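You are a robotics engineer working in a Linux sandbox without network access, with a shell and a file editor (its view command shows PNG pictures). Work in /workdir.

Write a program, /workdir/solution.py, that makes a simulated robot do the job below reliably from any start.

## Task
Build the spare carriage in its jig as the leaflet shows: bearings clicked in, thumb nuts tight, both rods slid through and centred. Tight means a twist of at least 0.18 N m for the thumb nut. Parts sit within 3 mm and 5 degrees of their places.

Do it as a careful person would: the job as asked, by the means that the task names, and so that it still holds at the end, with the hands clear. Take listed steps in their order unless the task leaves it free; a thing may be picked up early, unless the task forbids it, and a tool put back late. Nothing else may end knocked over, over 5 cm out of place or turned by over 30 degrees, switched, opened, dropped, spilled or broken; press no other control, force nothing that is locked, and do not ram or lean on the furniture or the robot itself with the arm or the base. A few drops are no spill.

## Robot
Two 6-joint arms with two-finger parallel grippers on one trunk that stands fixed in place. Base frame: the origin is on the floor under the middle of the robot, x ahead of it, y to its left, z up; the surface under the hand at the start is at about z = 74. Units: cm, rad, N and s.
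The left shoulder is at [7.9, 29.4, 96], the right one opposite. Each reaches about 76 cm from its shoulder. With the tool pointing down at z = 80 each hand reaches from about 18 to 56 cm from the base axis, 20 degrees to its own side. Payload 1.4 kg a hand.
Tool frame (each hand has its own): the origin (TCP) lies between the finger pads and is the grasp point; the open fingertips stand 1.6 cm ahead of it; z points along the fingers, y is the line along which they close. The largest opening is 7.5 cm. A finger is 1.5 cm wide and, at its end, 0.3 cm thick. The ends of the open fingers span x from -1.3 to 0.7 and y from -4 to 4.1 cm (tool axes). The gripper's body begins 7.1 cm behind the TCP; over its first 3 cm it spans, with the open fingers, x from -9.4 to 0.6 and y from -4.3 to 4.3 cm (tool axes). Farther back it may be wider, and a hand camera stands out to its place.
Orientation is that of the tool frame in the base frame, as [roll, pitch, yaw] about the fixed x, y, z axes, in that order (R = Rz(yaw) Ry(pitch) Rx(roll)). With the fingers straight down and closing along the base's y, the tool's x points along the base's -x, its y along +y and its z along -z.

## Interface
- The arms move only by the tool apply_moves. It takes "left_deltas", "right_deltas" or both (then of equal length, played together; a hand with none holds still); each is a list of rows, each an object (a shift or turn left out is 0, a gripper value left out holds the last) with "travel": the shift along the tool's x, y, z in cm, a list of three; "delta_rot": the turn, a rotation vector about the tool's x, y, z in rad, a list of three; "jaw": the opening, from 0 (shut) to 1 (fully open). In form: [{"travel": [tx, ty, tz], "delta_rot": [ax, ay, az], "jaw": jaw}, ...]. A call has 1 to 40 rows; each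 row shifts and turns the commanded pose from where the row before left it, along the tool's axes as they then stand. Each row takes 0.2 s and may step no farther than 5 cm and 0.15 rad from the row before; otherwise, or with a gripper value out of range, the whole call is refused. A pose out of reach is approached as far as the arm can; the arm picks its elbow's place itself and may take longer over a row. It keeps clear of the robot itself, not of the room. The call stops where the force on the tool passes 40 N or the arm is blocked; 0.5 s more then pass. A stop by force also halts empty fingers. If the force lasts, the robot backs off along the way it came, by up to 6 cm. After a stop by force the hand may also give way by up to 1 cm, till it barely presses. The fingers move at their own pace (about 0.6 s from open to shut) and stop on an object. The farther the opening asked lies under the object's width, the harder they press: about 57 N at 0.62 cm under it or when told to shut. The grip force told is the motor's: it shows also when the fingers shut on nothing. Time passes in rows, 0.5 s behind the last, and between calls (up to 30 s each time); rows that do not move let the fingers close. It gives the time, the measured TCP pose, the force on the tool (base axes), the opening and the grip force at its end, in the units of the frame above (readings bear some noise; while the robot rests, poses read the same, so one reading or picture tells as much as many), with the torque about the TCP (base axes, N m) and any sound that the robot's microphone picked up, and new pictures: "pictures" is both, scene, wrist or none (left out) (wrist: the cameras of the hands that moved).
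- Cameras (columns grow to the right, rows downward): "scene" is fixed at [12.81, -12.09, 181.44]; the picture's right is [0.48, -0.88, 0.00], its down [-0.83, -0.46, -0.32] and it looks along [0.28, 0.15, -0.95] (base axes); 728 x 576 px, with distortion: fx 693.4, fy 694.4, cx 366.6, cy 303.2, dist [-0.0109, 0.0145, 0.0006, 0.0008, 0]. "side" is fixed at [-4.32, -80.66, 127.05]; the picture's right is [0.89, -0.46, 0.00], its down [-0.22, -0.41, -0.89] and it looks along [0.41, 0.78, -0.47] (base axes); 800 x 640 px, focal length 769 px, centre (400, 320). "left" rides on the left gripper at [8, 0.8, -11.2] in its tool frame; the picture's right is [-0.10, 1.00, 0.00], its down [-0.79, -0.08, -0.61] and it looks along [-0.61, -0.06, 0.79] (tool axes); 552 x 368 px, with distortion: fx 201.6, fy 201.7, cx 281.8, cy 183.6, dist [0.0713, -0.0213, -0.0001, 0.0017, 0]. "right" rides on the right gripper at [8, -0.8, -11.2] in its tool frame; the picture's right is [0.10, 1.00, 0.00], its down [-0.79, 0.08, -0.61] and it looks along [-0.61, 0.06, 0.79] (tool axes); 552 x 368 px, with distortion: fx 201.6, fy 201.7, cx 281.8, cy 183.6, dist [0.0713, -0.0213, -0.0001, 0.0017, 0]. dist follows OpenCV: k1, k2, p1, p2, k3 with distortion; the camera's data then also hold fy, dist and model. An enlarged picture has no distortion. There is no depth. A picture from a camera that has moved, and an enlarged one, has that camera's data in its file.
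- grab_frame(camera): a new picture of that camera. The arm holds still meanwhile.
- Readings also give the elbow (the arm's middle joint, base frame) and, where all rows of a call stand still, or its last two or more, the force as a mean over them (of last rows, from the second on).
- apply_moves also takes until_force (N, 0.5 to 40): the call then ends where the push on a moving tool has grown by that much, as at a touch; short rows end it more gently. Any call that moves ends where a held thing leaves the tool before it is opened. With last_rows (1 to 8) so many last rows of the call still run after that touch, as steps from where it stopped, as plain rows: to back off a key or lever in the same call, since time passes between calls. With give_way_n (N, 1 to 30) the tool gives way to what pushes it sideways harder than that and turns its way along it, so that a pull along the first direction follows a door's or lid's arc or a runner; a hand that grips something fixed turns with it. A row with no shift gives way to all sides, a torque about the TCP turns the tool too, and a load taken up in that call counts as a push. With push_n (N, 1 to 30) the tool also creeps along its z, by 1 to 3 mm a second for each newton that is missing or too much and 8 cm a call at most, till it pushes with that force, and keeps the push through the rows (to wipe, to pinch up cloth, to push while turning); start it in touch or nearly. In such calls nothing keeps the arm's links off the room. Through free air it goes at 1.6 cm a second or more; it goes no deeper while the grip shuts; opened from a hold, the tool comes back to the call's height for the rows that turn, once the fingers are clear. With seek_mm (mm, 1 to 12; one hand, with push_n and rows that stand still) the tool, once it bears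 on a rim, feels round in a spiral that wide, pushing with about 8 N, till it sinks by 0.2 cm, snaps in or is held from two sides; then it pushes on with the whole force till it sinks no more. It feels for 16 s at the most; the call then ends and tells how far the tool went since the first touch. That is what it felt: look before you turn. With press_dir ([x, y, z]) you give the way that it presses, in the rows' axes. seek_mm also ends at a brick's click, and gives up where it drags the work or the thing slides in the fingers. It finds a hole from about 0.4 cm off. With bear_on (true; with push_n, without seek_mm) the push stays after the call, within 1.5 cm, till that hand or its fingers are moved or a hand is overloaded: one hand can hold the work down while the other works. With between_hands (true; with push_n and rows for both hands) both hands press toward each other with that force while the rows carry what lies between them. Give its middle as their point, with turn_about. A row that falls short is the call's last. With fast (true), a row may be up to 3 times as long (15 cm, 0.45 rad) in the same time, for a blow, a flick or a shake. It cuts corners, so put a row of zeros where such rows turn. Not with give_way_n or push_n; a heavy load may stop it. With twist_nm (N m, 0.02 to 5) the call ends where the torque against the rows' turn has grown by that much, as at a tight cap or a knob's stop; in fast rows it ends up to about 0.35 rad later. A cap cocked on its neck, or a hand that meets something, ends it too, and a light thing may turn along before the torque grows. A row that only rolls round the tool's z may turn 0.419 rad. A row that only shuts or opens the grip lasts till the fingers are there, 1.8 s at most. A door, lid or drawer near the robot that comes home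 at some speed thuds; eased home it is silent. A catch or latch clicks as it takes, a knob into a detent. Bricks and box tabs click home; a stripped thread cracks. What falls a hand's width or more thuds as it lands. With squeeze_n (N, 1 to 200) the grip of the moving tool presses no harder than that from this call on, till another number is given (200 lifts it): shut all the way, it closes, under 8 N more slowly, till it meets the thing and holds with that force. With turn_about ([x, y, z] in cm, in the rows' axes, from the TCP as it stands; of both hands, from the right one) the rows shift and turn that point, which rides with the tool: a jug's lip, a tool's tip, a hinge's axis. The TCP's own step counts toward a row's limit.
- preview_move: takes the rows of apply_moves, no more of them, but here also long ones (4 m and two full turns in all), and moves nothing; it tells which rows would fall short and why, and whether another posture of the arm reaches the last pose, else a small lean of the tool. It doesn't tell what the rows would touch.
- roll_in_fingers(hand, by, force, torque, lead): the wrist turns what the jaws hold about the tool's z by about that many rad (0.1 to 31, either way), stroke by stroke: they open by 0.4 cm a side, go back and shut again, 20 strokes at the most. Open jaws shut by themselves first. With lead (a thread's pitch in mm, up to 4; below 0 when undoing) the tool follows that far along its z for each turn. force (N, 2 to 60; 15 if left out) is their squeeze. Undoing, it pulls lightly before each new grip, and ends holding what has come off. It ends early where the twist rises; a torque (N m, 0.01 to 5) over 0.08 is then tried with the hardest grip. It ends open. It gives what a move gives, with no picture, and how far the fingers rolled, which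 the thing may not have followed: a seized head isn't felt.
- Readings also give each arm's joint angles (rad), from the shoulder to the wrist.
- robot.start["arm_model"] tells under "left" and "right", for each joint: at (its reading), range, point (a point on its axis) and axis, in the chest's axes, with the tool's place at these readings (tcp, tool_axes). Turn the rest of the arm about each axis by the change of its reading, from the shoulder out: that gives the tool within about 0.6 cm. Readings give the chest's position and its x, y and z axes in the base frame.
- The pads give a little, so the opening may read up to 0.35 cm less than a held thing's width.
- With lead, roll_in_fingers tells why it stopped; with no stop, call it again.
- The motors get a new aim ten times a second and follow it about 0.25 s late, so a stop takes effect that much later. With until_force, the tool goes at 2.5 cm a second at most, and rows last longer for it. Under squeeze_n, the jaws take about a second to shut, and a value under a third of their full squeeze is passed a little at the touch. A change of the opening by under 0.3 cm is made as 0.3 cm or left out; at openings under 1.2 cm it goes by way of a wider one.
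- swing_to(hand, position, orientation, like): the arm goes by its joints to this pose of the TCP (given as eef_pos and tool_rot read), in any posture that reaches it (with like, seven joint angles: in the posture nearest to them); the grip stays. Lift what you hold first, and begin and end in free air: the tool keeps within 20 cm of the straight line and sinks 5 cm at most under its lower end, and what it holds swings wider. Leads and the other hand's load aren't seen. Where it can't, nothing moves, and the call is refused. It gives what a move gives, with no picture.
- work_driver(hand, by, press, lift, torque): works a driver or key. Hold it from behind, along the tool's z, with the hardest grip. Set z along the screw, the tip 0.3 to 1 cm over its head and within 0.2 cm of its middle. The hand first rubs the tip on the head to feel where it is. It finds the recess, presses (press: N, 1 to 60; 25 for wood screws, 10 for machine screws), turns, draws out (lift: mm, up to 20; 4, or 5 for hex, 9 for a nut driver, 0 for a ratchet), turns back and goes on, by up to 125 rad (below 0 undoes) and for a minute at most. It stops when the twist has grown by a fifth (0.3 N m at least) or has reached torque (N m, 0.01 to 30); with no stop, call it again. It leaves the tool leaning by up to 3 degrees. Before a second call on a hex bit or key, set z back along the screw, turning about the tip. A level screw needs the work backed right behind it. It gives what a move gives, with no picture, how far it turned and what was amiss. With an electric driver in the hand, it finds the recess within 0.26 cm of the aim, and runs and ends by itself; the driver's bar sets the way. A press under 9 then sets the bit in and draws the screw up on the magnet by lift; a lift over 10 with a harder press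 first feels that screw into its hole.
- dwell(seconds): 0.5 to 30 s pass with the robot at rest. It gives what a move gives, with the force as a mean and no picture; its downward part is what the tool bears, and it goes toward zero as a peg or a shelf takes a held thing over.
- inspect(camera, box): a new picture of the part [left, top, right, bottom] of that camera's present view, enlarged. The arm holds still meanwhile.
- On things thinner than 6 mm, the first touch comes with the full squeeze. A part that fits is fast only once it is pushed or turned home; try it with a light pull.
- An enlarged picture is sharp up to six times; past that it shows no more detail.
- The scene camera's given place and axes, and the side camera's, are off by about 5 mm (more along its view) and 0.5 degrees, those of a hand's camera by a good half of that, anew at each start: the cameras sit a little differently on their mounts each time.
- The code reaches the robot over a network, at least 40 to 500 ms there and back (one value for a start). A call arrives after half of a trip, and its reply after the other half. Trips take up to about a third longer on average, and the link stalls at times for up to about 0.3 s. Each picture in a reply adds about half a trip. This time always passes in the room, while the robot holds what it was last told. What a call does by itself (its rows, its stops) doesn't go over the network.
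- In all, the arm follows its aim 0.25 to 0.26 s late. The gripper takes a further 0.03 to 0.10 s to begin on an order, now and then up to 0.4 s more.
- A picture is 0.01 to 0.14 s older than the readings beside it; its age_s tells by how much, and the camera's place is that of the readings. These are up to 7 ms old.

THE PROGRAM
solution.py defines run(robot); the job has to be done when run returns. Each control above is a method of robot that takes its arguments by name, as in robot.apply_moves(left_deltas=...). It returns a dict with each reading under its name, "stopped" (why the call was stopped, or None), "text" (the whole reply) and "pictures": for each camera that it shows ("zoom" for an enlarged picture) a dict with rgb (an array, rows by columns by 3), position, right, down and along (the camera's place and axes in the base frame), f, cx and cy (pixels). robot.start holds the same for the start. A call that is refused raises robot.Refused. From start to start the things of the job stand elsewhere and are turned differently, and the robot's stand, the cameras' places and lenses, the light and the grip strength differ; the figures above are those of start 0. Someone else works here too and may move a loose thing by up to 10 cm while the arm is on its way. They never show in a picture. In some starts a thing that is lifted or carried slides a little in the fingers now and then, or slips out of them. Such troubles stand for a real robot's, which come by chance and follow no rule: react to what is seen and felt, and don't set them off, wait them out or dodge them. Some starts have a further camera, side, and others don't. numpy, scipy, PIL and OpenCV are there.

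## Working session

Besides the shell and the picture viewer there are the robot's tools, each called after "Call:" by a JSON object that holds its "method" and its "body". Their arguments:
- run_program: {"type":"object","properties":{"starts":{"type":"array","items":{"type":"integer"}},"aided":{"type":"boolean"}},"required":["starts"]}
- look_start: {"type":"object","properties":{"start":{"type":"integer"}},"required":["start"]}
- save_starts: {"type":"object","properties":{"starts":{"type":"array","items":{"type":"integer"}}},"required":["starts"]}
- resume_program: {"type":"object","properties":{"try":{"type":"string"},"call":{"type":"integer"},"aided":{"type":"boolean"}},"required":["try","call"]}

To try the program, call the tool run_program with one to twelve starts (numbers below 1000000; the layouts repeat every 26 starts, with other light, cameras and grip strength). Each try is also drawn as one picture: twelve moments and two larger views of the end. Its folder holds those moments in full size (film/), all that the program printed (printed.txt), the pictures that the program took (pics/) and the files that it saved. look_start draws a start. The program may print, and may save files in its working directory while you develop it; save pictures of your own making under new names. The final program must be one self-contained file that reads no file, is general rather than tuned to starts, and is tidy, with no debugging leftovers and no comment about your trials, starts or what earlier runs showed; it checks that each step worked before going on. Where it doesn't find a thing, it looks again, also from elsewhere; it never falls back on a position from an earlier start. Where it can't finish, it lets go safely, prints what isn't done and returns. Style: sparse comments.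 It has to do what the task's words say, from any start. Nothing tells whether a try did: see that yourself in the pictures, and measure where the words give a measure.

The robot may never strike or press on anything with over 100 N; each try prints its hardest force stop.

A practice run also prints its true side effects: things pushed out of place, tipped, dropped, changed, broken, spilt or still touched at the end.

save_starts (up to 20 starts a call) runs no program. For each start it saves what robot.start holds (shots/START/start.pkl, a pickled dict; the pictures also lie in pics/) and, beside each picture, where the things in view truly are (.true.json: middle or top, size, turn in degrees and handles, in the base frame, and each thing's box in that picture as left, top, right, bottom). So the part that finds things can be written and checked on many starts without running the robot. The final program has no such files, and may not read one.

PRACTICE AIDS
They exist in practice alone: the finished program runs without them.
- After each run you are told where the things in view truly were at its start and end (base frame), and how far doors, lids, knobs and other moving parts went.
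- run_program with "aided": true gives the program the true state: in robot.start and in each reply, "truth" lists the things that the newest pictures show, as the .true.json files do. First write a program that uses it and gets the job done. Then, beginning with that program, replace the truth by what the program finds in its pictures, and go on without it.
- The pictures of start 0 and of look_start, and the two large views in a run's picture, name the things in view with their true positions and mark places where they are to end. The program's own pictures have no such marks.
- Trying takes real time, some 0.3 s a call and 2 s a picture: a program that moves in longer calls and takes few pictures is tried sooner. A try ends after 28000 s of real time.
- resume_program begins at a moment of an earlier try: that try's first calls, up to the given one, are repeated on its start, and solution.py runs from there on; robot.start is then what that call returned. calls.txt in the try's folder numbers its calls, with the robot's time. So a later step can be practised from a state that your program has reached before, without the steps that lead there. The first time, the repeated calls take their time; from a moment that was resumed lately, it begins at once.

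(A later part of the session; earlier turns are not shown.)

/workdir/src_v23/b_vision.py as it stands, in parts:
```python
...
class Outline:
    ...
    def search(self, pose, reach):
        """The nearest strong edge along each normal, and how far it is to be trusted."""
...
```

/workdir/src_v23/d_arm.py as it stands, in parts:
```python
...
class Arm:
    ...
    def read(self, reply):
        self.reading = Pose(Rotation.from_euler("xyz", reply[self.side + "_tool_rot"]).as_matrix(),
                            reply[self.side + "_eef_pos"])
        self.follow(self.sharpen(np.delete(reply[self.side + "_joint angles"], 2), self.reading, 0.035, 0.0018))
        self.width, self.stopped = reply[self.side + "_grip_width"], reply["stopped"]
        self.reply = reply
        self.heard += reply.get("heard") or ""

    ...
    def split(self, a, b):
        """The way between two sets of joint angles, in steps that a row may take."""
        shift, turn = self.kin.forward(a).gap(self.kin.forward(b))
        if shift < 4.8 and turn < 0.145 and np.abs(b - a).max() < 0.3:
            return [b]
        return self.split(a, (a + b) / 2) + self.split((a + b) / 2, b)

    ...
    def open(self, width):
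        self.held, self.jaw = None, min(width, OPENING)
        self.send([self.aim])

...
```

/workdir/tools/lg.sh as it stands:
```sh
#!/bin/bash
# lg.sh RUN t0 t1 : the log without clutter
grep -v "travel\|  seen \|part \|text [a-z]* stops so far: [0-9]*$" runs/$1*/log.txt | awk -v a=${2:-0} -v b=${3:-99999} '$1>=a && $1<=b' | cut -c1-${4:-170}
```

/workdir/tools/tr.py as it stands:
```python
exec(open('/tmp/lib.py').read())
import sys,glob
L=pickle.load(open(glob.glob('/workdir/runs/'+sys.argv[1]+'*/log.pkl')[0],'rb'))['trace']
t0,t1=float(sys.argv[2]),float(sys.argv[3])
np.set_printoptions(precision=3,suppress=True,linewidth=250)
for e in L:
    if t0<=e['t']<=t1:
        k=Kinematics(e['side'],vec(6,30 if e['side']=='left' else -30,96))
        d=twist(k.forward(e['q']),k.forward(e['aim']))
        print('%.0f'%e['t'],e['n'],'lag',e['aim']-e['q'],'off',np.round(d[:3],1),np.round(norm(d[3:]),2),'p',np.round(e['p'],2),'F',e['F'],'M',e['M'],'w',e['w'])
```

View /tmp/o.png

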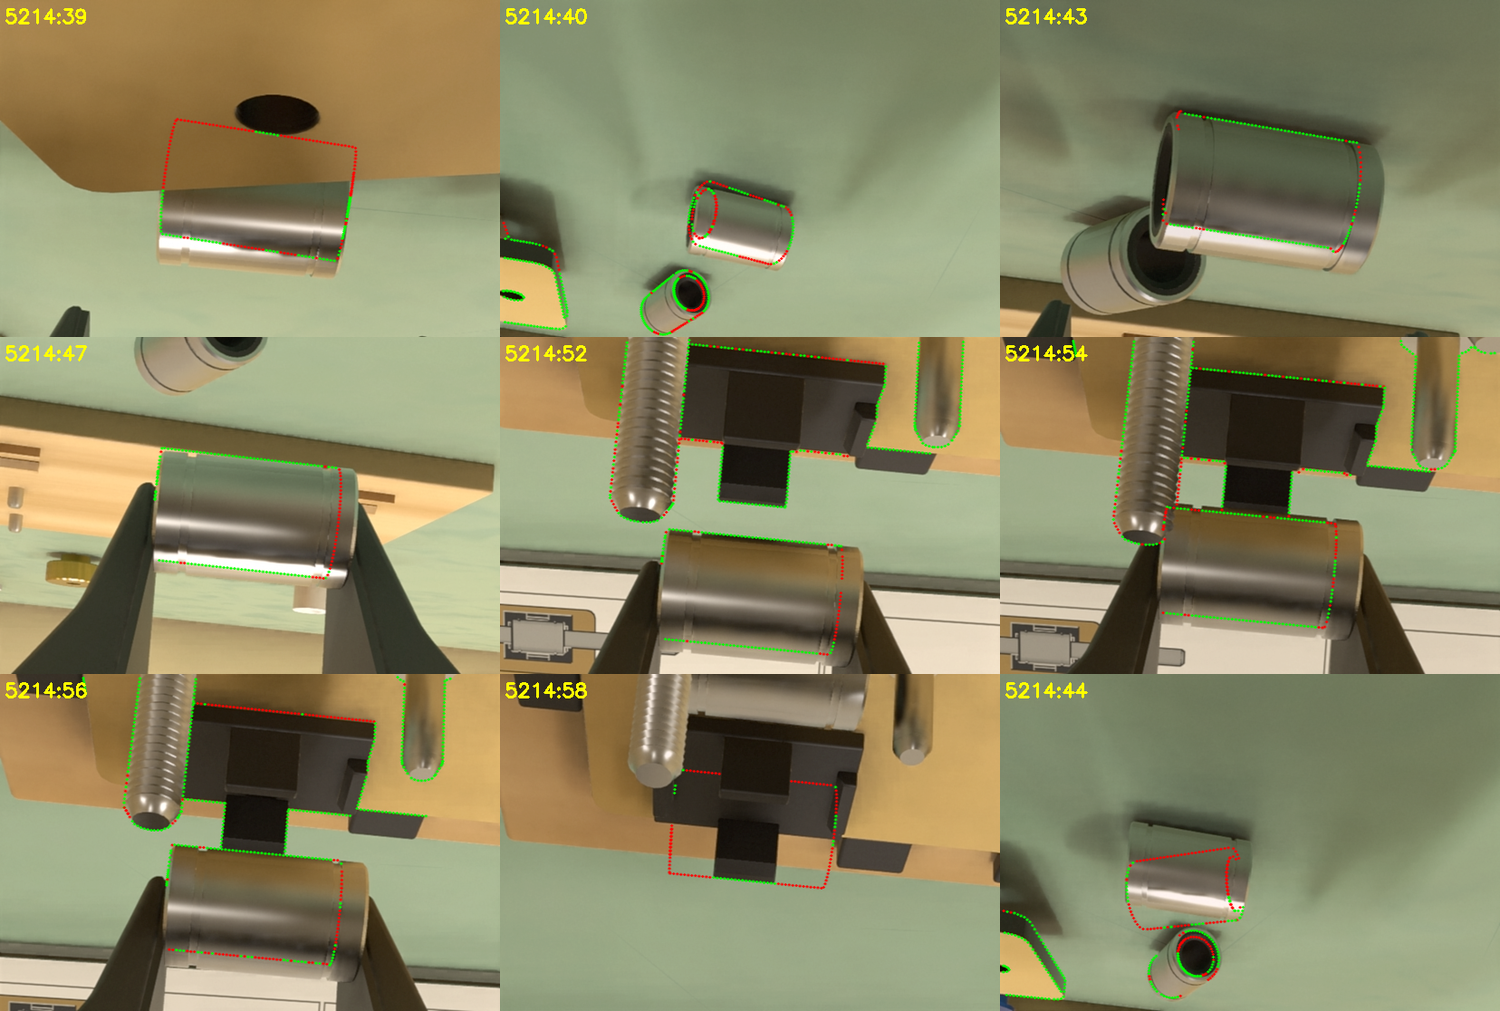

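```bash
cd /workdir && grep -n "CHECKPOINT rod\|SETBACK\|NOT DONE\|STUCK\|heard" runs/023_start5206/log.txt | cut -c1-150; grep -v "travel" runs/023_start5206/log.txt | awk '$1>=1440' | grep -v "part [isn]\|seen [isn]\|refit\|  tip" | cut -c1-190 | head -130
```

```text
77:   145 c90    text left heard: snap
107:   211 c131    text right heard: snap
146:   283 c177    text left heard: snap
185:   377 c238    text right heard: snap
538:  1401 c808 CHECKPOINT rod call 808
703:  1655 c1006 CHECKPOINT rod call 1006
738:  1714 c1052    text right heard: pop
789:  1822 c1128 STUCK a bearing has come out of its clip
  1440 c840 fed -6.89 step 1.30 made 0.04 stir 0.00 [-0.14  0.01 -0.06] [0.027, 0.034, -0.035, -0.041, 0.007, 0.033]
  1444 c841 fed -6.86 step 1.30 made 0.03 stir 0.01 [-0.14  0.02 -0.08] [0.022, 0.03, -0.02, -0.005, -0.009, 0.001]
  1449 c842 fed -6.71 step 1.30 made 0.15 stir 0.02 [-0.16  0.02  0.01] [0.018, 0.026, -0.016, -0.004, -0.013, 0.008]
  1454 c843 fed -5.56 step 1.30 made 1.15 stir 0.04 [-0.09  0.01 -0.04] [0.006, 0.024, -0.02, 0.021, 0.004, -0.013]
  1456 c844 fed -6.87 step -1.30 made 1.31 stir 0.00 [-0.09  0.01  0.06] [-0.009, -0.048, 0.015, 0.033, -0.031, -0.019]
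  1457 c845 fed -6.04 step 1.16 made 0.83 stir 0.00 [-0.01  0.    0.01] [0.011, 0.026, -0.026, 0.024, 0.008, 0.016]
  1461 c848 CHECKPOINT let go call 848
  1461 c848 shift right [ 0.13  0.57 -0.81] [0.2  6.04 0.  ]
  1464 c851 sight right doubt 0.05 sup 0.56 856 [ 0.11 -0.09  0.21 -0.46 -1.25 -0.14]
  1469 c855 sight right doubt 0.06 sup 0.43 554 [ 0.08 -0.05  0.22 -0.77 -0.79 -0.17]
  1470 c856 at grip [ 0.01 -0.04  0.03]
  1472 c857 shut 0.70
  1473 c858 fed -4.83 step 1.30 made 1.21 stir 0.00 [-0.1   0.   -0.16] [0.009, 0.026, -0.016, -0.032, 0.018, 0.021]
  1474 c859 fed -3.51 step 1.30 made 1.32 stir 0.00 [-0.14  0.   -0.22] [0.007, 0.024, -0.01, -0.036, 0.018, 0.018]
  1476 c860 fed -2.19 step 1.30 made 1.32 stir 0.00 [-0.11  0.   -0.32] [0.005, 0.034, -0.025, -0.023, 0.012, 0.015]
  1477 c861 fed -0.80 step 1.30 made 1.39 stir 0.00 [-0.23  0.01 -0.36] [0.005, 0.028, -0.013, -0.031, 0.015, 0.022]
  1479 c862 fed 0.17 step 0.80 made 0.97 stir 0.00 [-0.25  0.01 -0.42] [0.004, 0.03, -0.016, -0.026, 0.013, 0.017]
  1480 c863 fed 0.08 step -0.17 made 0.09 stir 0.00 [-0.21  0.01 -0.4 ] [-0.006, -0.042, 0.018, -0.025, 0.013, 0.003]
  1482 c864 fed 0.05 step -0.16 made 0.03 stir 0.00 [-0.22  0.01 -0.4 ] [-0.006, -0.044, 0.021, -0.027, 0.0, -0.0]
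  1492 c869 sight right doubt 0.06 sup 0.55 1181 [ 0.09  0.13  0.19  0.45 -0.77  0.41]
  1492 c870   end -1 2.00 -0.44 3.67
  1492 c871   end 1 2.00 -1.76 1.49
  1492 c872   end -1 8.00 -0.60 1.91
  1492 c873   end 1 8.00 -1.96 1.75
  1495 c875 sight right doubt 0.06 sup 0.60 646 [ 0.08  0.45 -0.16  0.7  -0.5   0.75]
  1495 c876   end -1 2.00 0.88 7.75
  1495 c877   end 1 2.00 -0.36 4.27
  1495 c878   end -1 8.00 0.68 5.94
  1495 c879   end 1 8.00 -0.24 2.53
  1498 c881 sight right doubt 0.05 sup 0.70 363 [ 0.13  0.27 -0.14  0.42 -0.46  1.42]
  1498 c882   end -1 2.00 0.68 24.51
  1498 c883   end 1 2.00 0.56 8.74
  1498 c883 offset -0.40
  1498 c883 shift right [ 0.13  0.57 -0.81] [0.01 0.4  0.  ]
  1507 c886 sight right doubt 0.04 sup 0.60 957 [ 0.05 -0.12  0.11  0.   -0.37 -0.05]
  1510 c889 sight right doubt 0.05 sup 0.70 706 [ 0.07  0.18  0.23 -1.91 -0.58 -0.06]
  1514 c892 at grip [-0.   -0.02 -0.08]
  1516 c893 shut 0.68
  1517 c894 fed 0.15 step 0.50 made 0.55 stir 0.00 [ 0.07 -0.   -0.09] [0.006, 0.032, -0.027, -0.025, 0.018, 0.017]
  1518 c895 fed -0.02 step -0.22 made 0.17 stir 0.00 [ 0.03 -0.   -0.11] [-0.007, -0.044, 0.018, -0.007, 0.001, 0.003]
  1529 c900 sight right doubt 0.06 sup 0.56 1189 [ 0.18  0.28 -0.02 -0.63  0.43  1.15]
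  1529 c901   end -1 2.00 -0.36 6.28
  1529 c902   end 1 2.00 1.44 5.94
  1529 c903   end -1 8.00 -0.48 1.77
  1529 c904   end 1 8.00 1.32 2.96
  1532 c906 sight right doubt 0.05 sup 0.58 697 [ 0.06  0.31 -0.25  0.78 -0.57  0.63]
  1532 c907   end -1 2.00 -0.96 6.75
  1532 c908   end 1 2.00 1.32 0.44
  1532 c909   end -1 8.00 -1.12 1.76
  1532 c910   end 1 8.00 2.00 1.66
  1535 c912 sight right doubt 0.05 sup 0.76 274 [ 0.11  0.28 -0.22  0.41 -0.53  1.24]
  1535 c913   end -1 2.00 -0.88 32.25
  1535 c914   end 1 2.00 0.44 17.22
  1538 c916 sight right doubt 0.05 sup 0.62 1031 [ 0.05  0.31 -0.03 -0.93  0.04  0.97]
  1538 c917   end -1 2.00 -1.12 3.15
  1538 c918   end 1 2.00 0.64 12.75
  1538 c918 offset 1.46
  1538 c918 shift left [ 0.21 -0.58 -0.79] [-0.05 -1.46  0.  ]
  1553 c922 sight left doubt 0.05 sup 0.49 923 [-0.09 -0.04 -0.1   1.19 -0.87  0.34]
  1556 c925 sight left doubt 0.05 sup 0.36 599 [-0.16 -0.01 -0.09 -0.59 -0.37 -1.3 ]
  1556 c925 at grip [ 0.07 -0.01  0.05]
  1558 c926 shut 0.71
  1560 c927 fed -0.38 step 1.30 made 1.07 stir 0.00 [-0.03  0.   -0.06] [0.011, 0.031, -0.025, -0.022, 0.022, 0.016]
  1561 c928 fed 0.04 step 0.61 made 0.42 stir 0.00 [-0.06  0.   -0.07] [0.01, 0.031, -0.024, -0.023, 0.021, 0.021]
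  1572 c933 sight left doubt 0.05 sup 0.69 852 [-0.2   0.42  0.21  0.15 -0.31  1.04]
  1572 c934   end -1 2.00 -1.44 16.67
  1572 c935   end 1 2.00 -1.68 0.59
  1575 c937 sight left doubt 0.04 sup 0.62 1213 [-0.02  0.09  0.12  0.28 -0.48  0.88]
  1575 c938   end -1 2.00 -1.40 18.72
  1575 c939   end 1 2.00 -1.56 10.27
  1575 c939 offset -1.49
  1575 c939 shift right [ 0.13  0.57 -0.81] [0.05 1.49 0.  ]
  1589 c943 sight right doubt 0.04 sup 0.68 936 [ 0.04  0.06  0.07 -1.71 -0.41 -0.07]
  1593 c946 sight right doubt 0.05 sup 0.66 699 [ 0.09 -0.06  0.23 -1.38 -0.33 -0.17]
  1596 c949 at grip [ 0.12 -0.    0.13]
  1598 c950 shut 0.70
  1599 c951 fed -0.15 step 1.30 made 1.34 stir 0.00 [-0.03 -0.   -0.09] [0.008, 0.028, -0.02, -0.026, 0.021, 0.018]
  1600 c952 fed 0.06 step 0.15 made 0.21 stir 0.00 [-0.  -0.  -0.1] [0.006, 0.028, -0.018, -0.028, 0.017, 0.015]
  1612 c957 sight right doubt 0.05 sup 0.55 1194 [ 0.19  0.26 -0.03 -0.66  0.59  0.61]
  1612 c958   end -1 2.00 -0.20 3.11
  1612 c959   end 1 2.00 1.60 2.04
  1612 c960   end -1 8.00 -0.40 3.72
  1612 c961   end 1 8.00 1.48 2.04
  1614 c963 sight right doubt 0.05 sup 0.58 702 [ 0.06  0.25 -0.19  0.85 -0.43  0.26]
  1614 c964   end -1 2.00 -0.60 0.68
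  1614 c965   end 1 2.00 1.24 2.54
  1614 c966   end -1 8.00 -1.12 3.12
  1614 c967   end 1 8.00 1.96 2.64
  1618 c969 sight right doubt 0.04 sup 0.74 327 [ 0.12  0.21 -0.24  0.78 -0.27  0.91]
  1618 c970   end -1 2.00 -0.96 30.81
  1618 c971   end 1 2.00 0.08 22.63
  1620 c973 sight right doubt 0.04 sup 0.61 1105 [ 0.05  0.21  0.01 -0.91  0.56  0.68]
  1620 c974   end -1 2.00 -1.04 9.07
  1620 c975   end 1 2.00 0.36 13.12
  1623 c977 sight right doubt 0.04 sup 0.58 983 [-0.1   0.03  0.25  0.55 -0.58 -0.27]
  1623 c978   end -1 2.00 -1.16 6.66
  1623 c979   end 1 2.00 -1.24 11.08
  1623 c979 offset -0.20
  1623 c979 shift right [ 0.13  0.57 -0.81] [0.01 0.2  0.  ]
  1629 c981 sight right doubt 0.03 sup 0.65 933 [-0.04  0.02 -0.01 -1.39 -0.29  0.02]
  1632 c984 sight right doubt 0.04 sup 0.72 721 [ 0.09 -0.11  0.22 -1.21 -0.31 -0.11]
  1635 c986 at grip [-0.02  0.01  0.22]
  1636 c987 shut 0.72
  1638 c988 fed 0.06 step 0.30 made 0.27 stir 0.00 [-0.05  0.   -0.09] [0.008, 0.029, -0.022, -0.021, 0.017, 0.015]
  1650 c994 sight right doubt 0.04 sup 0.59 1214 [ 0.22  0.18 -0.03 -0.62  0.65  1.1 ]
  1650 c995   end -1 2.00 -0.16 7.13
  1650 c996   end 1 2.00 1.56 2.41
  1650 c997   end -1 8.00 -0.36 1.75
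  1650 c998   end 1 8.00 1.48 3.89
  1653 c1000 sight right doubt 0.04 sup 0.64 551 [ 0.06  0.28 -0.27  0.81 -0.68  0.41]
  1653 c1001   end -1 2.00 -0.32 14.56
  1653 c1002   end 1 2.00 1.36 2.00
  1655 c1004 sight right doubt 0.03 sup 0.69 374 [ 0.08  0.24 -0.2   0.14 -0.37  1.01]
  1655 c1005   end -1 2.00 -0.44 19.01
  1655 c1006   end 1 2.00 -0.60 43.41
  1655 c1006 offset 0.13
  1655 c1006 CHECKPOINT rod call 1006
  1655 c1006 plan rod [ 49.15 -21.56  76.  ] [0.11 0.99 0.  ] right margin 1.00 merit 2.79 z [ 0.06  0.57 -0.82] y [-0.99  0.11  0.  ]
  1662 c1009 plan rod [ 49.25 -21.61  76.  ] [0.1 1.  0. ] right margin 1.00 merit 2.78 z [ 0.06  0.57 -0.82] y [-1.   0.1  0. ]
  1668 c1014 at grip [ 0.01 -0.01 -0.02]
  1670 c1015 shut 0.70 of 0.80
  1672 c1017 held rod 0.67 122 rear 0.16 29.32 tip moved [-0.13 -0.03  0.09] w 0.70
  1672 c1017 CHECKPOINT held call 1017
  1674 c1019 sight right doubt 0.07 sup 0.66 740 [ 0.04  0.04  0.11 -1.01 -0.21 -0.45]
  1674 c1020 held rod 0.90 125 rear 0.00 103.88 tip moved [ 0.    0.02 -0.  ] w 0.70
  1678 c1025 held rod 0.81 221 rear 0.00 75.33 tip moved [0.08 0.03 0.12] w 0.70
  1678 c1025 register 0.70 752 [ 0.02  0.09 -0.06] [ 0.2   0.05 -0.06]
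  1678 c1025 line up [0.04 0.11 0.14] [ 0.71 -0.02 -0.09]
  1684 c1030 lined 0 [ 0.13 -0.01  0.16]
  1686 c1031   feel 0 0.85 -0.04 0.01 lead 0.15 [-10.2, -2.2, 2.1]
```

```bash
cd /workdir && tools/lg.sh 023_start5206 1400 1445 200 | grep -v "  tip"; echo; python tools/tr.py 023_start5206 1428 1460; for r in runs/023_*; do echo $r; grep " fed " $r/log.txt | awk '{printf "%s/%s/%s ", $4,$8,$10}' | cut -c1-900; echo; done
```

```text
  1401 c808 CHECKPOINT rod call 808
  1401 c808 plan rod [ 53.19 -22.23  76.  ] [0.1  0.99 0.  ] right margin 1.00 merit 2.70 z [ 0.06  0.57 -0.82] y [-0.99  0.1   0.  ]
  1405 c812 refit rod [0.36 0.77 0.76 0.34 0.55 0.31] 586 own 0.87 185 [ 0.36  0.23 -0.17 -0.26 -0.11  0.02]
  1405 c812 plan rod [ 53.55 -22.    76.  ] [0.1  0.99 0.  ] right margin 1.00 merit 2.70 z [ 0.06  0.57 -0.82] y [-0.99  0.1   0.  ]
  1408 c815 refit rod [0.65 0.64 0.57 0.52 0.36 0.33] 472 own 0.73 143 [-0.02 -0.02 -0.1  -0.21 -0.1  -0.06]
  1412 c817 at grip [-0.06 -0.03  0.09]
  1413 c818 shut 0.71 of 0.80
  1415 c820 held rod 0.73 125 rear 0.16 56.44 tip moved [-0.13  0.02  0.09] w 0.71
  1415 c820 CHECKPOINT held call 820
  1417 c822 sight right doubt 0.07 sup 0.64 565 [ 0.1  -0.    0.13  0.03 -0.54 -0.41]
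  1417 c823 held rod 0.86 126 rear 0.00 89.24 tip moved [ 0.   -0.01 -0.  ] w 0.71
  1422 c828 held rod 0.75 220 rear 0.00 80.21 tip moved [0.02 0.02 0.03] w 0.71
  1422 c828 register 0.56 381 [-0.15 -0.05 -0.14] [-0.28  0.21 -0.38]
  1422 c828 line up [-0.28  0.03 -0.17] [-0.08  0.   -0.29]
  1427 c832 lined 0 [ 0.02 -0.02  0.05]
  1429 c833   feel 0 0.63 0.05 0.24 lead 0.15 [-11.4, -4.2, 2.4]
  1431 c834   feel 0 2.01 0.10 0.08 lead 0.47 [4.0, -0.4, 2.2]
  1432 c835 fed -10.94 step 1.30 made 1.84 stir 0.00 [-0.19 -0.    0.36] [0.005, 0.01, -0.015, -0.013, 0.037, 0.017]
  1434 c836 fed -9.52 step 1.30 made 1.42 stir 0.00 [-0.05  0.    0.12] [0.004, 0.023, -0.018, -0.029, 0.012, 0.016]
  1435 c837 fed -8.28 step 1.30 made 1.25 stir 0.00 [-0.09  0.   -0.11] [0.007, 0.027, -0.025, -0.026, 0.01, 0.014]
  1437 c838 fed -7.05 step 1.30 made 1.23 stir 0.00 [-0.12  0.   -0.11] [0.008, 0.026, -0.024, -0.026, 0.011, 0.017]
  1438 c839 fed -6.93 step 0.92 made 0.12 stir 0.00 [-0.17  0.01 -0.12] [0.022, 0.026, -0.02, -0.046, 0.017, 0.029]
  1440 c840 fed -6.89 step 1.30 made 0.04 stir 0.00 [-0.14  0.01 -0.06] [0.027, 0.034, -0.035, -0.041, 0.007, 0.033]
  1444 c841 fed -6.86 step 1.30 made 0.03 stir 0.01 [-0.14  0.02 -0.08] [0.022, 0.03, -0.02, -0.005, -0.009, 0.001]

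1429 9 lag [ 0.016  0.028 -0.025 -0.03   0.006  0.02 ] off [ 0.7  0.9 -0.5] 0.02 p [ 57.8  -16.48  78.05] F [-11.4, -4.2, 2.4] M [0.18, -0.07, 0.25] w 0.71
1431 6 lag [ 0.01   0.016  0.013 -0.003 -0.037 -0.017] off [-0.9  1.  -0.9] 0.05 p [ 58.09 -15.13  77.6 ] F [4.0, -0.4, 2.2] M [-0.08, 0.15, -0.21] w 0.71
1432 4 lag [ 0.005  0.01  -0.015 -0.013  0.037  0.017] off [ 0.7 -0.2 -0.2] 0.04 p [ 57.93 -13.28  77.49] F [-9.2, -2.8, 0.8] M [0.14, -0.09, 0.21] w 0.71
1434 4 lag [ 0.004  0.023 -0.018 -0.029  0.012  0.016] off [ 0.7  0.3 -0.4] 0.02 p [ 57.84 -11.85  77.75] F [-10.5, -2.6, 1.6] M [0.01, 0.04, 0.12] w 0.71
1435 4 lag [ 0.007  0.027 -0.025 -0.026  0.01   0.014] off [ 0.8  0.5 -0.4] 0.02 p [ 57.92 -10.6   77.98] F [-9.3, -3.0, 1.1] M [0.02, 0.06, 0.13] w 0.71
1437 4 lag [ 0.008  0.026 -0.024 -0.026  0.011  0.017] off [ 0.7  0.5 -0.4] 0.02 p [57.98 -9.37 77.97] F [-10.1, -4.3, 2.0] M [0.11, -0.03, 0.17] w 0.71
1438 4 lag [ 0.022  0.026 -0.02  -0.046  0.017  0.029] off [ 0.7  1.3 -0.4] 0.03 p [58.04 -9.25 77.99] F [-7.7, -7.0, 3.3] M [0.29, -0.08, 0.44] w 0.71
1440 4 lag [ 0.027  0.034 -0.035 -0.041  0.007  0.033] off [ 0.7  1.7 -0.4] 0.03 p [58.   -9.21 77.93] F [-11.1, -8.1, 3.5] M [0.28, -0.05, 0.52] w 0.71
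1444 21 lag [ 0.022  0.03  -0.02  -0.005 -0.009  0.001] off [-0.3  1.3 -0.9] 0.03 p [58.01 -9.17 77.96] F [-11.7, -5.5, 2.7] M [0.18, -0.04, 0.17] w 0.71
1449 21 lag [ 0.018  0.026 -0.016 -0.004 -0.013  0.008] off [-0.4  1.2 -0.8] 0.03 p [58.03 -9.02 77.89] F [-10.4, -5.7, 1.2] M [0.05, -0.06, 0.09] w 0.7
1454 21 lag [ 0.006  0.024 -0.02   0.021  0.004 -0.013] off [-0.3  0.2 -0.8] 0.03 p [58.   -7.88 77.92] F [-9.1, -2.9, 0.3] M [0.06, -0.05, -0.03] w 0.7
1456 4 lag [-0.009 -0.048  0.015  0.033 -0.031 -0.019] off [-0.3 -0.1  1.9] 0.03 p [57.95 -9.19 77.81] F [9.8, 4.6, -6.3] M [-0.18, -0.05, -0.23] w 0.7
1457 4 lag [ 0.011  0.026 -0.026  0.024  0.008  0.016] off [-0.4  0.4 -0.8] 0.03 p [57.9  -8.36 77.86] F [-9.6, -4.5, 1.1] M [0.08, -0.06, 0.06] w 0.7
1458 3 lag [ 0.002  0.     0.002 -0.002 -0.001  0.002] off [-0.1  0.1 -0.1] 0.0 p [57.93 -8.36 77.9 ] F [-0.8, -0.2, 0.0] M [0.01, 0.05, -0.04] w 0.7
1459 1 lag [ 0.001  0.001  0.002 -0.002 -0.001  0.002] off [-0.1  0.1 -0.1] 0.0 p [57.92 -8.36 77.9 ] F [0.7, -0.1, -0.3] M [0.0, -0.02, 0.01] w 1.6
runs/023_start5200
-12.35/1.33/0.00 -11.09/1.26/0.00 -9.85/1.24/0.00 -8.68/1.18/0.00 -7.43/1.25/0.00 -6.24/1.19/0.00 -4.86/1.38/0.00 -3.27/1.60/0.00 -1.73/1.53/0.00 -0.30/1.43/0.00 -0.16/0.14/0.00 -0.06/0.11/0.00 -0.01/0.17/0.00 -12.55/1.22/0.00 -11.40/1.15/0.00 -10.17/1.22/0.00 -8.94/1.23/0.00 -7.88/1.06/0.00 -6.80/1.08/0.00 -6.08/0.73/0.00 -4.79/1.29/0.00 -3.49/1.30/0.00 -2.27/1.23/0.00 -1.02/1.24/0.00 -0.03/0.99/0.00 -0.09/0.16/0.00 -0.08/0.01/0.00 0.19/0.27/0.00 -0.21/0.39/0.00 -0.09/0.11/0.00 0.02/0.12/0.00 

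runs/023_start5201
-12.56/1.26/0.00 -11.17/1.38/0.00 -9.75/1.42/0.00 -8.35/1.39/0.00 -6.97/1.38/0.00 -6.10/0.87/0.00 -4.92/1.19/0.00 -3.85/1.07/0.00 -2.83/1.02/0.00 -1.57/1.25/0.00 -0.59/0.98/0.00 0.17/0.76/0.00 -0.25/0.41/0.00 -0.10/0.14/0.00 -0.05/0.05/0.00 -0.16/0.03/0.00 -0.10/0.06/0.00 -0.09/0.01/0.00 0.15/0.23/0.00 -0.10/0.25/0.00 -0.05/0.06/0.00 -12.07/1.46/0.00 -10.70/1.37/0.00 -9.39/1.31/0.00 -8.21/1.17/0.00 -7.09/1.13/0.00 -5.87/1.22/0.00 -4.68/1.19/0.00 -3.65/1.03/0.00 -2.66/0.99/0.00 -1.51/1.15/0.00 -0.43/1.08/0.00 -0.29/0.14/0.00 0.23/0.53/0.00 0.04/0.20/0.00 

runs/023_start5203
-12.97/1.23/0.00 -11.78/1.18/0.00 -10.57/1.21/0.00 -9.30/1.27/0.00 -8.08/1.21/0.00 -7.05/1.03/0.00 -6.98/0.07/0.00 -5.79/1.19/0.01 -6.51/0.72/0.00 -6.25/0.26/0.00 -5.16/1.09/0.01 -4.68/0.48/0.00 -4.10/0.58/0.00 -3.35/0.76/0.00 -3.23/0.12/0.00 -2.23/1.00/0.01 -1.14/1.09/0.00 0.02/1.16/0.00 -0.10/0.07/0.00 0.01/0.11/0.00 -12.14/1.39/0.00 -10.85/1.29/0.00 -9.45/1.40/0.00 -8.19/1.26/0.00 -7.06/1.12/0.00 -6.95/0.12/0.00 -5.71/1.24/0.01 -6.61/0.90/0.00 -5.77/0.85/0.00 -6.42/0.66/0.00 -6.14/0.29/0.00 -5.13/1.00/0.01 -4.74/0.39/0.00 -3.78/0.96/0.01 -3.29/0.49/0.00 -2.12/1.16/0.00 -1.00/1.13/0.00 -0.05/0.94/0.00 -0.05/0.15/0.00 

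runs/023_start5205
-12.41/1.22/0.00 -11.13/1.29/0.00 -9.83/1.30/0.00 -8.69/1.14/0.00 -7.27/1.42/0.00 -7.06/0.21/0.00 -6.99/0.07/0.01 -6.13/0.86/0.02 -4.75/1.37/0.00 -3.26/1.50/0.00 -1.98/1.28/0.00 -0.72/1.26/0.00 -0.63/0.09/0.00 -0.33/0.31/0.00 0.60/0.92/0.01 0.10/0.50/0.00 0.05/0.05/0.00 -12.39/1.25/0.00 -11.09/1.30/0.00 -9.71/1.38/0.00 -8.40/1.31/0.00 -7.26/1.14/0.00 -7.11/0.15/0.00 -5.87/1.24/0.01 -4.62/1.24/0.00 -3.29/1.33/0.00 -2.05/1.24/0.00 -0.88/1.17/0.00 0.01/0.89/0.00 

runs/023_start5206
-10.94/1.84/0.00 -9.52/1.42/0.00 -8.28/1.25/0.00 -7.05/1.23/0.00 -6.93/0.12/0.00 -6.89/0.04/0.00 -6.86/0.03/0.01 -6.71/0.15/0.02 -5.56/1.15/0.04 -6.87/1.31/0.00 -6.04/0.83/0.00 -4.83/1.21/0.00 -3.51/1.32/0.00 -2.19/1.32/0.00 -0.80/1.39/0.00 0.17/0.97/0.00 0.08/0.09/0.00 0.05/0.03/0.00 0.15/0.55/0.00 -0.02/0.17/0.00 -0.38/1.07/0.00 0.04/0.42/0.00 -0.15/1.34/0.00 0.06/0.21/0.00 0.06/0.27/0.00 -13.05/0.90/0.00 -11.73/1.31/0.00 -10.51/1.22/0.00 -9.36/1.15/0.00 -8.17/1.19/0.00 -6.86/1.31/0.00 -6.27/0.59/0.00 -5.23/1.03/0.00 -4.25/0.98/0.00 -3.36/0.89/0.00 

runs/023_start5209
-11.66/2.02/0.00 -10.16/1.50/0.00 -8.55/1.61/0.00 -8.41/0.13/0.00 -7.16/1.26/0.01 -13.32/0.72/0.00 -12.52/0.80/0.00 -11.71/0.81/0.00 -10.98/0.73/0.00 -9.99/0.99/0.00 -9.32/0.67/0.00 -9.21/0.11/0.00 -8.52/0.69/0.01 -7.76/0.77/0.00 -6.70/1.06/0.00 -6.67/0.03/0.00 -6.01/0.65/0.00 

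runs/023_start5210
-13.12/1.19/0.00 -12.05/1.06/0.00 -11.09/0.96/0.00 -9.93/1.16/0.00 -8.74/1.19/0.00 -7.50/1.25/0.00 -7.31/0.18/0.00 -7.27/0.04/0.01 -7.15/0.12/0.02 -6.07/1.08/0.04 -5.04/1.01/0.00 -3.85/1.18/0.00 -2.71/1.15/0.00 -1.60/1.11/0.00 -0.53/1.07/0.00 -0.05/0.48/0.00 0.11/0.87/0.00 0.07/0.04/0.00 -0.22/0.81/0.00 0.03/0.25/0.00 -1.52/1.05/0.00 -0.65/0.88/0.00 -0.35/0.30/0.00 0.18/0.52/0.01 -0.11/0.29/0.00 0.07/0.18/0.00 -12.67/1.23/0.00 -11.75/0.92/0.00 -10.80/0.95/0.00 -9.98/0.82/0.00 -9.01/0.97/0.00 -8.27/0.74/0.00 -7.27/1.00/0.00 -6.42/0.85/0.00 0.34/0.36/0.00 0.00/0.34/0.00 

runs/023_start5211
-12.33/1.62/0.00 -12.11/0.22/0.00 -10.78/1.34/0.01 

runs/023_start5214

runs/023_start5219
-12.40/1.25/0.00 -10.98/1.41/0.00 -9.59/1.39/0.00 -8.14/1.45/0.00 -6.92/1.22/0.00 -6.21/0.71/0.00 -4.90/1.29/0.00 -3.70/1.21/0.00 -2.39/1.31/0.00 -1.09/1.30/0.00 -0.27/0.83/0.00 0.33/0.60/0.00 0.14/0.19/0.00 0.09/0.05/0.00 0.07/0.03/0.00 -12.30/1.38/0.00 -10.98/1.32/0.00 -9.58/1.40/0.00 -8.22/1.36/0.00 -7.07/1.15/0.00 -6.96/0.10/0.00 -5.67/1.29/0.01 -6.60/0.93/0.00 -5.37/1.21/0.00 -4.31/1.06/0.00 -3.11/1.20/0.00 -1.89/1.22/0.00 -0.67/1.21/0.00 -0.11/0.56/0.00 -0.02/0.09/0.00 

runs/023_start5222
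-12.47/1.21/0.00 -11.27/1.21/0.00 -9.96/1.30/0.00 -9.06/0.91/0.00 -7.83/1.23/0.00 -7.01/0.82/0.00 -6.92/0.09/0.00 -6.13/0.79/0.01 -4.99/1.13/0.00 -4.03/0.97/0.00 -2.98/1.04/0.00 -1.89/1.09/0.00 -0.67/1.22/0.00 -0.21/0.46/0.00 -0.11/0.10/0.00 -0.07/0.05/0.00 -0.25/0.31/0.00 -0.23/0.02/0.00 -0.19/0.04/0.00 -0.13/0.07/0.00 0.17/0.30/0.00 -0.42/0.59/0.00 0.19/0.61/0.00 -0.08/0.27/0.00 0.01/0.09/0.00 -12.12/1.45/0.00 -10.67/1.45/0.00 -9.24/1.43/0.00 -7.81/1.43/0.00 -6.98/0.83/0.00 -6.88/0.09/0.00 -5.67/1.22/0.01 -6.27/0.61/0.00 -5.73/0.55/0.00 -4.54/1.20/0.00 -3.35/1.19/0.00 -2.11/1.23/0.00 -0.98/1.13/0.00 0.14/1.12/0.00 -0.01/0.14/0.00 

runs/023_start5225
-12.38/1.32/0.00 -11.12/1.26/0.00 -9.76/1.36/0.00 -8.33/1.43/0.00 -7.31/1.02/0.00 -7.21/0.10/0.00 -6.51/0.70/0.01 -5.16/1.37/0.00 -3.80/1.36/0.00 -2.39/1.41/0.00 -1.15/1.23/0.00 0.05/1.20/0.00 -12.50/1.21/0.00 -11.21/1.29/0.00 -10.04/1.17/0.00 -8.64/1.40/0.00 -7.47/1.17/0.00 -6.11/1.35/0.00 -5.17/0.94/0.00 -4.06/1.11/0.00 -2.82/1.24/0.00 -1.59/1.23/0.00 -0.40/1.19/0.00 -0.15/0.25/0.00 0.03/0.18/0.00 0.03/0.21/0.00 
```

```bash
cd /workdir && cat > /tmp/fed.py <<'EOF'
import glob,re,numpy as np
for r in sorted(glob.glob('runs/02[123]_start*')):
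    try: L=open(r+'/log.txt').read().split('\n')
    except: continue
    seq=[]
    def flush():
        global seq
        if seq and seq[0][0]<-10:
            k=[i for i,s in enumerate(seq) if s[0]>-7.6]
            if k:
                i=k[0]; pre=seq[i-1]; at=seq[i]
                stirs=[s[2] for s in seq[i:i+6] if s[0]<-5]
                print(r[5:], 'before %.2f'%pre[0],pre[3],'at %.2f'%at[0],at[3],'stir',max(stirs or [0]), 'stuck' if max(stirs or [0])>0 else '')
        seq=[]
    for l in L:
        m=re.search(r'fed (\S+) step (\S+) made (\S+) stir (\S+) \[([^\]]*)\]',l)
        if m: seq.append((float(m[1]),float(m[3]),float(m[4]),np.array(m[5].split(),float)))
        elif seq: flush()
EOF
python /tmp/fed.py
```

```text
022_start4162 before -8.69 [-0.05  0.   -0.05] at -7.52 [-0.04  0.   -0.06] stir 0.0 
022_start4162 before -8.77 [-0.02  0.   -0.06] at -7.54 [-0.01  0.   -0.08] stir 0.0 
022_start4170 before -8.19 [ 0.01  0.   -0.07] at -7.32 [ 0.08  0.   -0.11] stir 0.01 stuck
022_start4170 before -8.57 [ 0.24  0.   -0.04] at -7.46 [ 0.24  0.   -0.07] stir 0.0 
022_start4171 before -8.54 [ 0.11 -0.    0.65] at -7.23 [-0.28  0.01 -0.17] stir 0.0 
022_start4171 before -8.54 [ 0.23 -0.01  0.06] at -7.13 [-0.09  0.    0.01] stir 0.0 
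022_start4176 before -8.50 [-0.   -0.   -0.11] at -7.22 [-0.01  0.   -0.14] stir 0.0 
022_start4176 before -8.39 [-0.01  0.   -0.04] at -7.20 [-0.05  0.   -0.07] stir 0.0 
022_start4178 before -7.71 [ 0.01 -0.   -0.13] at -7.25 [-0.06  0.   -0.2 ] stir 0.02 stuck
022_start4178 before -8.73 [ 0.1   0.   -0.06] at -7.48 [ 0.02 -0.    0.01] stir 0.0 
022_start4182 before -8.26 [-0.13  0.   -0.07] at -6.89 [-0.06  0.   -0.1 ] stir 0.0 
023_start5200 before -8.68 [-0.02  0.   -0.05] at -7.43 [ 0.01  0.   -0.1 ] stir 0.0 
023_start5200 before -7.88 [ 0.03 -0.   -0.13] at -6.80 [ 0.09 -0.   -0.15] stir 0.0 
023_start5201 before -8.35 [ 0.04 -0.   -0.09] at -6.97 [ 0.03 -0.   -0.1 ] stir 0.0 
023_start5201 before -8.21 [-0.   -0.   -0.07] at -7.09 [-0.01 -0.   -0.11] stir 0.0 
023_start5203 before -8.08 [-0.02  0.   -0.02] at -7.05 [-0.01  0.   -0.04] stir 0.01 stuck
023_start5203 before -8.19 [ 0.03  0.   -0.08] at -7.06 [ 0.03  0.   -0.11] stir 0.01 stuck
023_start5205 before -8.69 [ 0.03  0.   -0.11] at -7.27 [-0.01 -0.   -0.05] stir 0.02 stuck
023_start5205 before -8.40 [ 0.19  0.01 -0.07] at -7.26 [ 0.07  0.   -0.07] stir 0.01 stuck
023_start5206 before -8.28 [-0.09  0.   -0.11] at -7.05 [-0.12  0.   -0.11] stir 0.04 stuck
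023_start5206 before -8.17 [-0.04  0.   -0.05] at -6.86 [-0.05  0.   -0.07] stir 0.0 
023_start5209 before -7.76 [-0.36 -0.   -0.21] at -6.70 [-0.48 -0.01 -0.23] stir 0.0 
023_start5210 before -8.74 [0.11 0.   0.05] at -7.50 [0.07 0.   0.03] stir 0.04 stuck
023_start5210 before -8.27 [0.05 0.   0.04] at -7.27 [ 0.01  0.   -0.11] stir 0.0 
023_start5219 before -8.14 [-0.01 -0.   -0.08] at -6.92 [ 0.04  0.   -0.07] stir 0.0 
023_start5219 before -8.22 [-0.01  0.   -0.05] at -7.07 [ 0.03  0.   -0.04] stir 0.01 stuck
023_start5222 before -7.83 [ 0.03 -0.   -0.04] at -7.01 [ 0.09  0.   -0.08] stir 0.01 stuck
023_start5222 before -7.81 [ 0.01  0.   -0.11] at -6.98 [ 0.05  0.   -0.13] stir 0.01 stuck
023_start5225 before -8.33 [-0.03 -0.   -0.04] at -7.31 [ 0.05  0.   -0.06] stir 0.01 stuck
023_start5225 before -8.64 [-0.05 -0.   -0.09] at -7.47 [ 0.04  0.   -0.06] stir 0.0 
```

```bash
cd /workdir && grep -n "SETBACK\|NOT DONE\|STUCK\|heard\|CHECKPOINT [a-z]* call" runs/023_start5209/log.txt | grep -v held | cut -c1-150 | head -70; grep -v "travel" runs/023_start5209/log.txt | awk '$1<=1060' | grep  "plan\|rake\|shut\|stage\|measure\|seen bearing\|seen at\|on clip" | cut -c1-170 | head -90
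```

```text
45:    76 c49 CHECKPOINT bearing call 49
81:   163 c105 NOT DONE bearing
104:   214 c146 NOT DONE bearing
144:   300 c221 NOT DONE bearing
163:   323 c242 SETBACK stopped in row 8 (left hand): the arm was blocked; the commanded pose is now the measured one
173:   338 c255 SETBACK stopped in row 7 (left hand): the arm was blocked (hand on something outside); the commanded pose is now the measured one
196:   388 c295 NOT DONE bearing
239:   469 c367 NOT DONE bearing
312:   643 c494    text left heard: snap
314:   647 c496 CHECKPOINT bearing call 496
360:   756 c554    text right heard: snap
362:   760 c556 CHECKPOINT bearing call 556
384:   829 c591 SETBACK the bearing slipped out
417:   901 c651    text left heard: snap
419:   904 c653 CHECKPOINT bearing call 653
515:  1055 c735 STUCK no bearing could be found
517:  1067 c739 CHECKPOINT idler call 739
542:  1110 c767 CHECKPOINT idler call 767
564:  1145 c792 CHECKPOINT idler call 792
587:  1190 c821 CHECKPOINT idler call 821
608:  1227 c847 CHECKPOINT spacer call 847
630:  1265 c874 CHECKPOINT spacer call 874
652:  1312 c903 CHECKPOINT cover call 903
674:  1353 c934 CHECKPOINT nut call 934
686:  1381 c948 SETBACK the nut slipped out
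775:  1750 c1158 CHECKPOINT nut call 1158
902:  2232 c1423 CHECKPOINT rod call 1423
936:  2289 c1467    text right heard: pop
965:  2372 c1517    text right heard: snap | stopped in row 4 (right hand): the arm was blocked (hand on something outside); the commanded pose is now
1021:  2424 c1578 NOT DONE rod
1123:  2555 c1703 NOT DONE rod
1186:  2701 c1788 STUCK no rod could be found
1188:  2714 c1792 CHECKPOINT rod call 1792
1250:  2852 c1876 STUCK no rod could be found
    76 c49 plan bearing [55.94 10.99 74.75] [0.3  0.95 0.  ] left margin None merit 2.68 z [ 0.03 -0.64 -0.77] y [1.   0.04 0.  ]
    92 c51   seen bearing [55.5  11.47 75.28] [0.31 0.78 0.54] [  0.55   0.61 132.     1.13]
    92 c51 plan bearing [53.56 27.18 75.55] [-0.58  0.81  0.  ] left margin 1.00 merit 2.17 z [ 0.62  0.44 -0.64] y [-0.58  0.81  0.  ]
   100 c54 measure bearing 0.90 154 [-0.12  0.03  0.15] [-0.59  0.81  0.01]
   100 c54 plan bearing [53.44 27.21 75.55] [-0.59  0.81 -0.  ] left margin 1.00 merit 2.17 z [ 0.62  0.45 -0.64] y [-0.59  0.81  0.  ]
   104 c57 measure bearing 0.85 182 [-0.02 -0.04  0.04] [-0.58  0.82  0.01]
   112 c64 shut 2.34 of 2.40
   130 c80 on clip [-0.03 -0.01 -0.22]
   133 c83 seen at bearing [0.69 0.35] 91 [ 0.05 -0.    0.02  0.63  0.25 -2.01]
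   143 c89    text left stopped in row 4 (left hand): the arm was blocked (hand on something outside); the commanded pose is now the measured one
   147 c93 seen at bearing [0.64 0.38] 107 [-0.02 -0.07  0.    0.63  0.1  -0.91]
   159 c102    text left stopped in row 4 (left hand): the arm was blocked (hand on something outside); the commanded pose is now the measured one
   163 c105 plan bearing [61.9   3.73 77.35] [-0.01  1.    0.01] left margin 1.00 merit 1.73 z [ 0.73  0.01 -0.68] y [-0.01  1.    0.  ]
   164 c108 measure bearing 0.70 104 [-0.03  0.06 -0.01] [-0.02  1.    0.01]
   164 c108 plan bearing [61.87  3.79 77.35] [-0.02  1.    0.  ] left margin 1.00 merit 1.75 z [ 0.73  0.02 -0.68] y [-0.02  1.    0.  ]
   168 c111 measure bearing 0.75 71 [-0.08 -0.06 -0.23] [ 0.08  1.   -0.04]
   176 c117 shut 2.98 of 2.40
   182 c121 seen at bearing [0.75 0.78] 130 [ 0.08 -0.08  0.21 -0.16 -0.2  -0.73]
   194 c130    text left stopped in row 4 (left hand): the arm was blocked (hand on something outside); the commanded pose is now the measured one
   198 c134 seen at bearing [0.74 0.43] 103 [ 0.21  0.14 -0.07  0.84  0.34  0.14]
   210 c143    text left stopped in row 4 (left hand): the arm was blocked (hand on something outside); the commanded pose is now the measured one
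   214 c146 plan bearing [62.13  3.94 77.28] [-0.03  1.    0.01] left margin 1.00 merit 1.61 z [ 0.77  0.02 -0.64] y [-0.03  1.    0.  ]
   216 c149 measure bearing 0.70 108 [-0.19 -0.18  0.02] [-0.02  1.    0.  ]
   216 c149 plan bearing [61.95  3.77 77.35] [-0.02  1.    0.  ] left margin 1.00 merit 1.66 z [ 0.77  0.01 -0.64] y [-0.02  1.    0.  ]
   220 c152 measure bearing 0.77 118 [-0.24 -0.02  0.4 ] [ 0.09  1.   -0.03]
   229 c159 shut 2.34 of 2.40
   242 c172 on clip [ 0.01  0.28 -0.51]
   255 c184 on clip [-0.27  0.06 -0.83]
   267 c195 on clip [-0.05  0.05 -0.2 ]
   270 c198 seen at bearing [0.65 0.32] 95 [-0.04  0.03  0.02  0.77 -0.07  0.79]
   283 c207    text left stopped in row 4 (left hand): the arm was blocked (hand on something outside); the commanded pose is now the measured one
   286 c211 seen at bearing [0.72 0.3 ] 107 [ 0.2   0.17 -0.1   0.73  0.41  0.15]
   296 c218    text left stopped in row 4 (left hand): the arm was blocked (hand on something outside); the commanded pose is now the measured one
   300 c221 plan bearing [62.13  3.97 77.25] [-0.03  1.    0.01] left margin 1.00 merit 1.59 z [ 0.77  0.02 -0.64] y [-0.03  1.    0.  ]
   302 c224 measure bearing 0.71 109 [-0.24 -0.16  0.08] [-0.02  1.    0.01]
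   302 c224 plan bearing [61.89  3.8  77.35] [-0.02  1.    0.  ] left margin 1.00 merit 1.75 z [ 0.77  0.02 -0.64] y [-0.02  1.    0.  ]
   306 c227 measure bearing 0.74 94 [-0.24  0.04  0.18] [-0.06  1.    0.  ]
   311 c231 shut 2.34 of 2.40
   323 c241    text left stopped in row 8 (left hand): the arm was blocked; the commanded pose is now the measured one
   323 c242 SETBACK stopped in row 8 (left hand): the arm was blocked; the commanded pose is now the measured one
   338 c254    text left stopped in row 7 (left hand): the arm was blocked (hand on something outside); the commanded pose is now the measured one
   338 c255 SETBACK stopped in row 7 (left hand): the arm was blocked (hand on something outside); the commanded pose is now the measured one
   357 c272 on clip [ 0.05 -0.02 -0.09]
   361 c275 seen at bearing [0.77 0.37] 164 [ 0.01 -0.03 -0.06  1.11  0.19  0.86]
   370 c281    text left stopped in row 4 (left hand): the arm was blocked (hand on something outside); the commanded pose is now the measured one
   374 c285 seen at bearing [0.77 0.49] 111 [ 0.23  0.15 -0.02  1.    0.32 -0.3 ]
   384 c292    text left stopped in row 4 (left hand): the arm was blocked (hand on something outside); the commanded pose is now the measured one
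   388 c295 plan bearing [62.15  3.95 77.33] [-0.02  1.    0.02] left margin 1.00 merit 1.63 z [ 0.73  0.02 -0.68] y [-0.02  1.    0.  ]
   389 c298 measure bearing 0.76 111 [-0.05 -0.17 -0.08] [-0.03  1.    0.02]
   389 c298 plan bearing [62.1   3.79 77.35] [-0.03  1.   -0.  ] left margin 1.00 merit 1.73 z [ 0.73  0.02 -0.68] y [-0.03  1.    0.  ]
   393 c301 measure bearing 0.72 99 [-0.04  0.03  0.09] [-0.04  1.    0.02]
   402 c308 shut 2.34 of 2.40
   415 c320 on clip [-0.1  -0.02 -0.44]
   426 c332 on clip [-0.17  0.1  -0.33]
   432 c338 on clip [-0.01  0.09 -0.35]
   436 c341 seen at bearing [0.8  0.73] 95 [-0.01  0.    0.03  0.51  0.03  0.82]
   449 c351    text left stopped in row 4 (left hand): the arm was blocked (hand on something outside); the commanded pose is now the measured one
   453 c355 seen at bearing [0.74 0.26] 92 [ 0.03 -0.04 -0.11  0.55 -0.34  0.17]
   465 c364    text left stopped in row 4 (left hand): the arm was blocked (hand on something outside); the commanded pose is now the measured one
   469 c367 plan bearing [61.95  3.76 77.24] [-0.03  1.    0.01] left margin 1.00 merit 1.56 z [ 0.77  0.03 -0.64] y [-0.03  1.    0.  ]
   471 c370 measure bearing 0.91 46 [-0.18  0.01 -0.31] [-0.04  1.   -0.01]
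   471 c370 plan bearing [61.77  3.77 77.35] [-0.04  1.   -0.  ] left margin 1.00 merit 1.64 z [ 0.77  0.03 -0.64] y [-0.04  1.    0.  ]
   476 c373 measure bearing 0.85 104 [-0.55  0.08  0.06] [ 0.04  1.   -0.03]
   483 c379 shut 2.34 of 2.40
   501 c397 on clip [-0.11  0.01 -0.35]
   519 c413 on clip [-0.68  0.32 -1.02]
   532 c425 on clip [-0.92  0.17 -1.34]
   536 c428 seen at bearing [0.46 0.48] 93 [ 0.02  0.    0.11  0.42  0.05 -0.27]
   536 c428 stage [44.13  3.46 76.18] [0.04 1.   0.02]
   550 c435 plan bearing [55.5  11.47 75.28] [0.31 0.78 0.54] right margin None merit 2.50 z [ 0.4   0.65 -0.64] y [-0.85  0.53  0.  ]
   565 c439   seen bearing [56.23 12.18 74.84] [0.51 0.86 0.08] [  0.61   0.37 131.     1.13]
   565 c439 plan bearing [45.04  3.46 74.75] [0.04 1.   0.  ] left margin 1.00 merit 2.20 z [ 0.77 -0.03 -0.64] y [0.04 1.   0.  ]
   582 c443   seen bearing [45.09  3.22 74.85] [ 0.17  0.98 -0.08] [ 0.63  0.82 84.    1.55]
   582 c443 plan bearing [45.09  3.22 74.85] [ 0.17  0.98 -0.08] left margin 1.00 merit 2.14 z [ 0.75 -0.13 -0.64] y [0.17 0.99 0.  ]
   586 c446 measure bearing 0.64 193 [-0.33  0.18  0.18] [ 0.16  0.99 -0.06]
   594 c453 shut 2.34 of 2.40
   613 c468 on clip [-0.14  0.1  -0.38]
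   624 c479 on clip [ 0.01 -0.06 -0.25]
   628 c482 seen at bearing [0.72 0.42] 85 [-0.    0.05 -0.    0.61  0.07  0.37]
   647 c496 plan bearing [56.23 12.18 74.84] [0.51 0.86 0.08] left margin None merit 2.08 z [ 0.33  0.55 -0.77] y [-0.86  0.51  0.  ]
   653 c498   seen bearing [55.82 11.02 74.88] [0.23 0.97 0.11] [  0.57   0.58 152.     1.3 ]
   653 c498 plan bearing [55.82 11.02 74.88] [0.23 0.97 0.11] left margin 0.60 merit -0.23 z [ 0.56 -0.13 -0.82] y [0.23 0.97 0.  ]
   658 c500   seen bearing [55.95 10.9  74.75] [0.58 0.82 0.  ] [  0.64   0.67 109.     1.36]
   669 c502   seen bearing [74.49 39.21 74.75] [-0.75  0.66  0.  ] [  0.66   0.92 103.     1.68]
   673 c504   seen bearing [74.4  39.02 74.75] [-0.78  0.62  0.  ] [ 0.65  0.92 83.    1.67]
   675 c506 measure bearing 0.86 139 [0.06 0.18 0.06] [-0.78  0.63  0.03]
   675 c506 rake bearing [74.46 39.2  74.75] left [ 0.79  0.38 -0.48] [ 0.43 -0.9  -0.  ] [1.97 0.95 0.63] [-2.7 -1.3 -0. ] spare 2.10
   690 c516 plan bearing [71.76 37.9  74.75] [-0.78  0.63 -0.  ] left margin None merit 1.77 z [ 0.78 -0.13 -0.62] y [0.16 0.99 0.  ]
   698 c519   seen bearing [73.36 38.25 74.75] [-0.74  0.68 -0.  ] [  0.7    0.8  160.     1.47]
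   698 c519 plan bearing [50.18 42.18 74.75] [-0.98  0.17 -0.  ] left margin 0.60 merit 1.40 z [ 0.13  0.75 -0.64] y [-0.98  0.17  0.  ]
```

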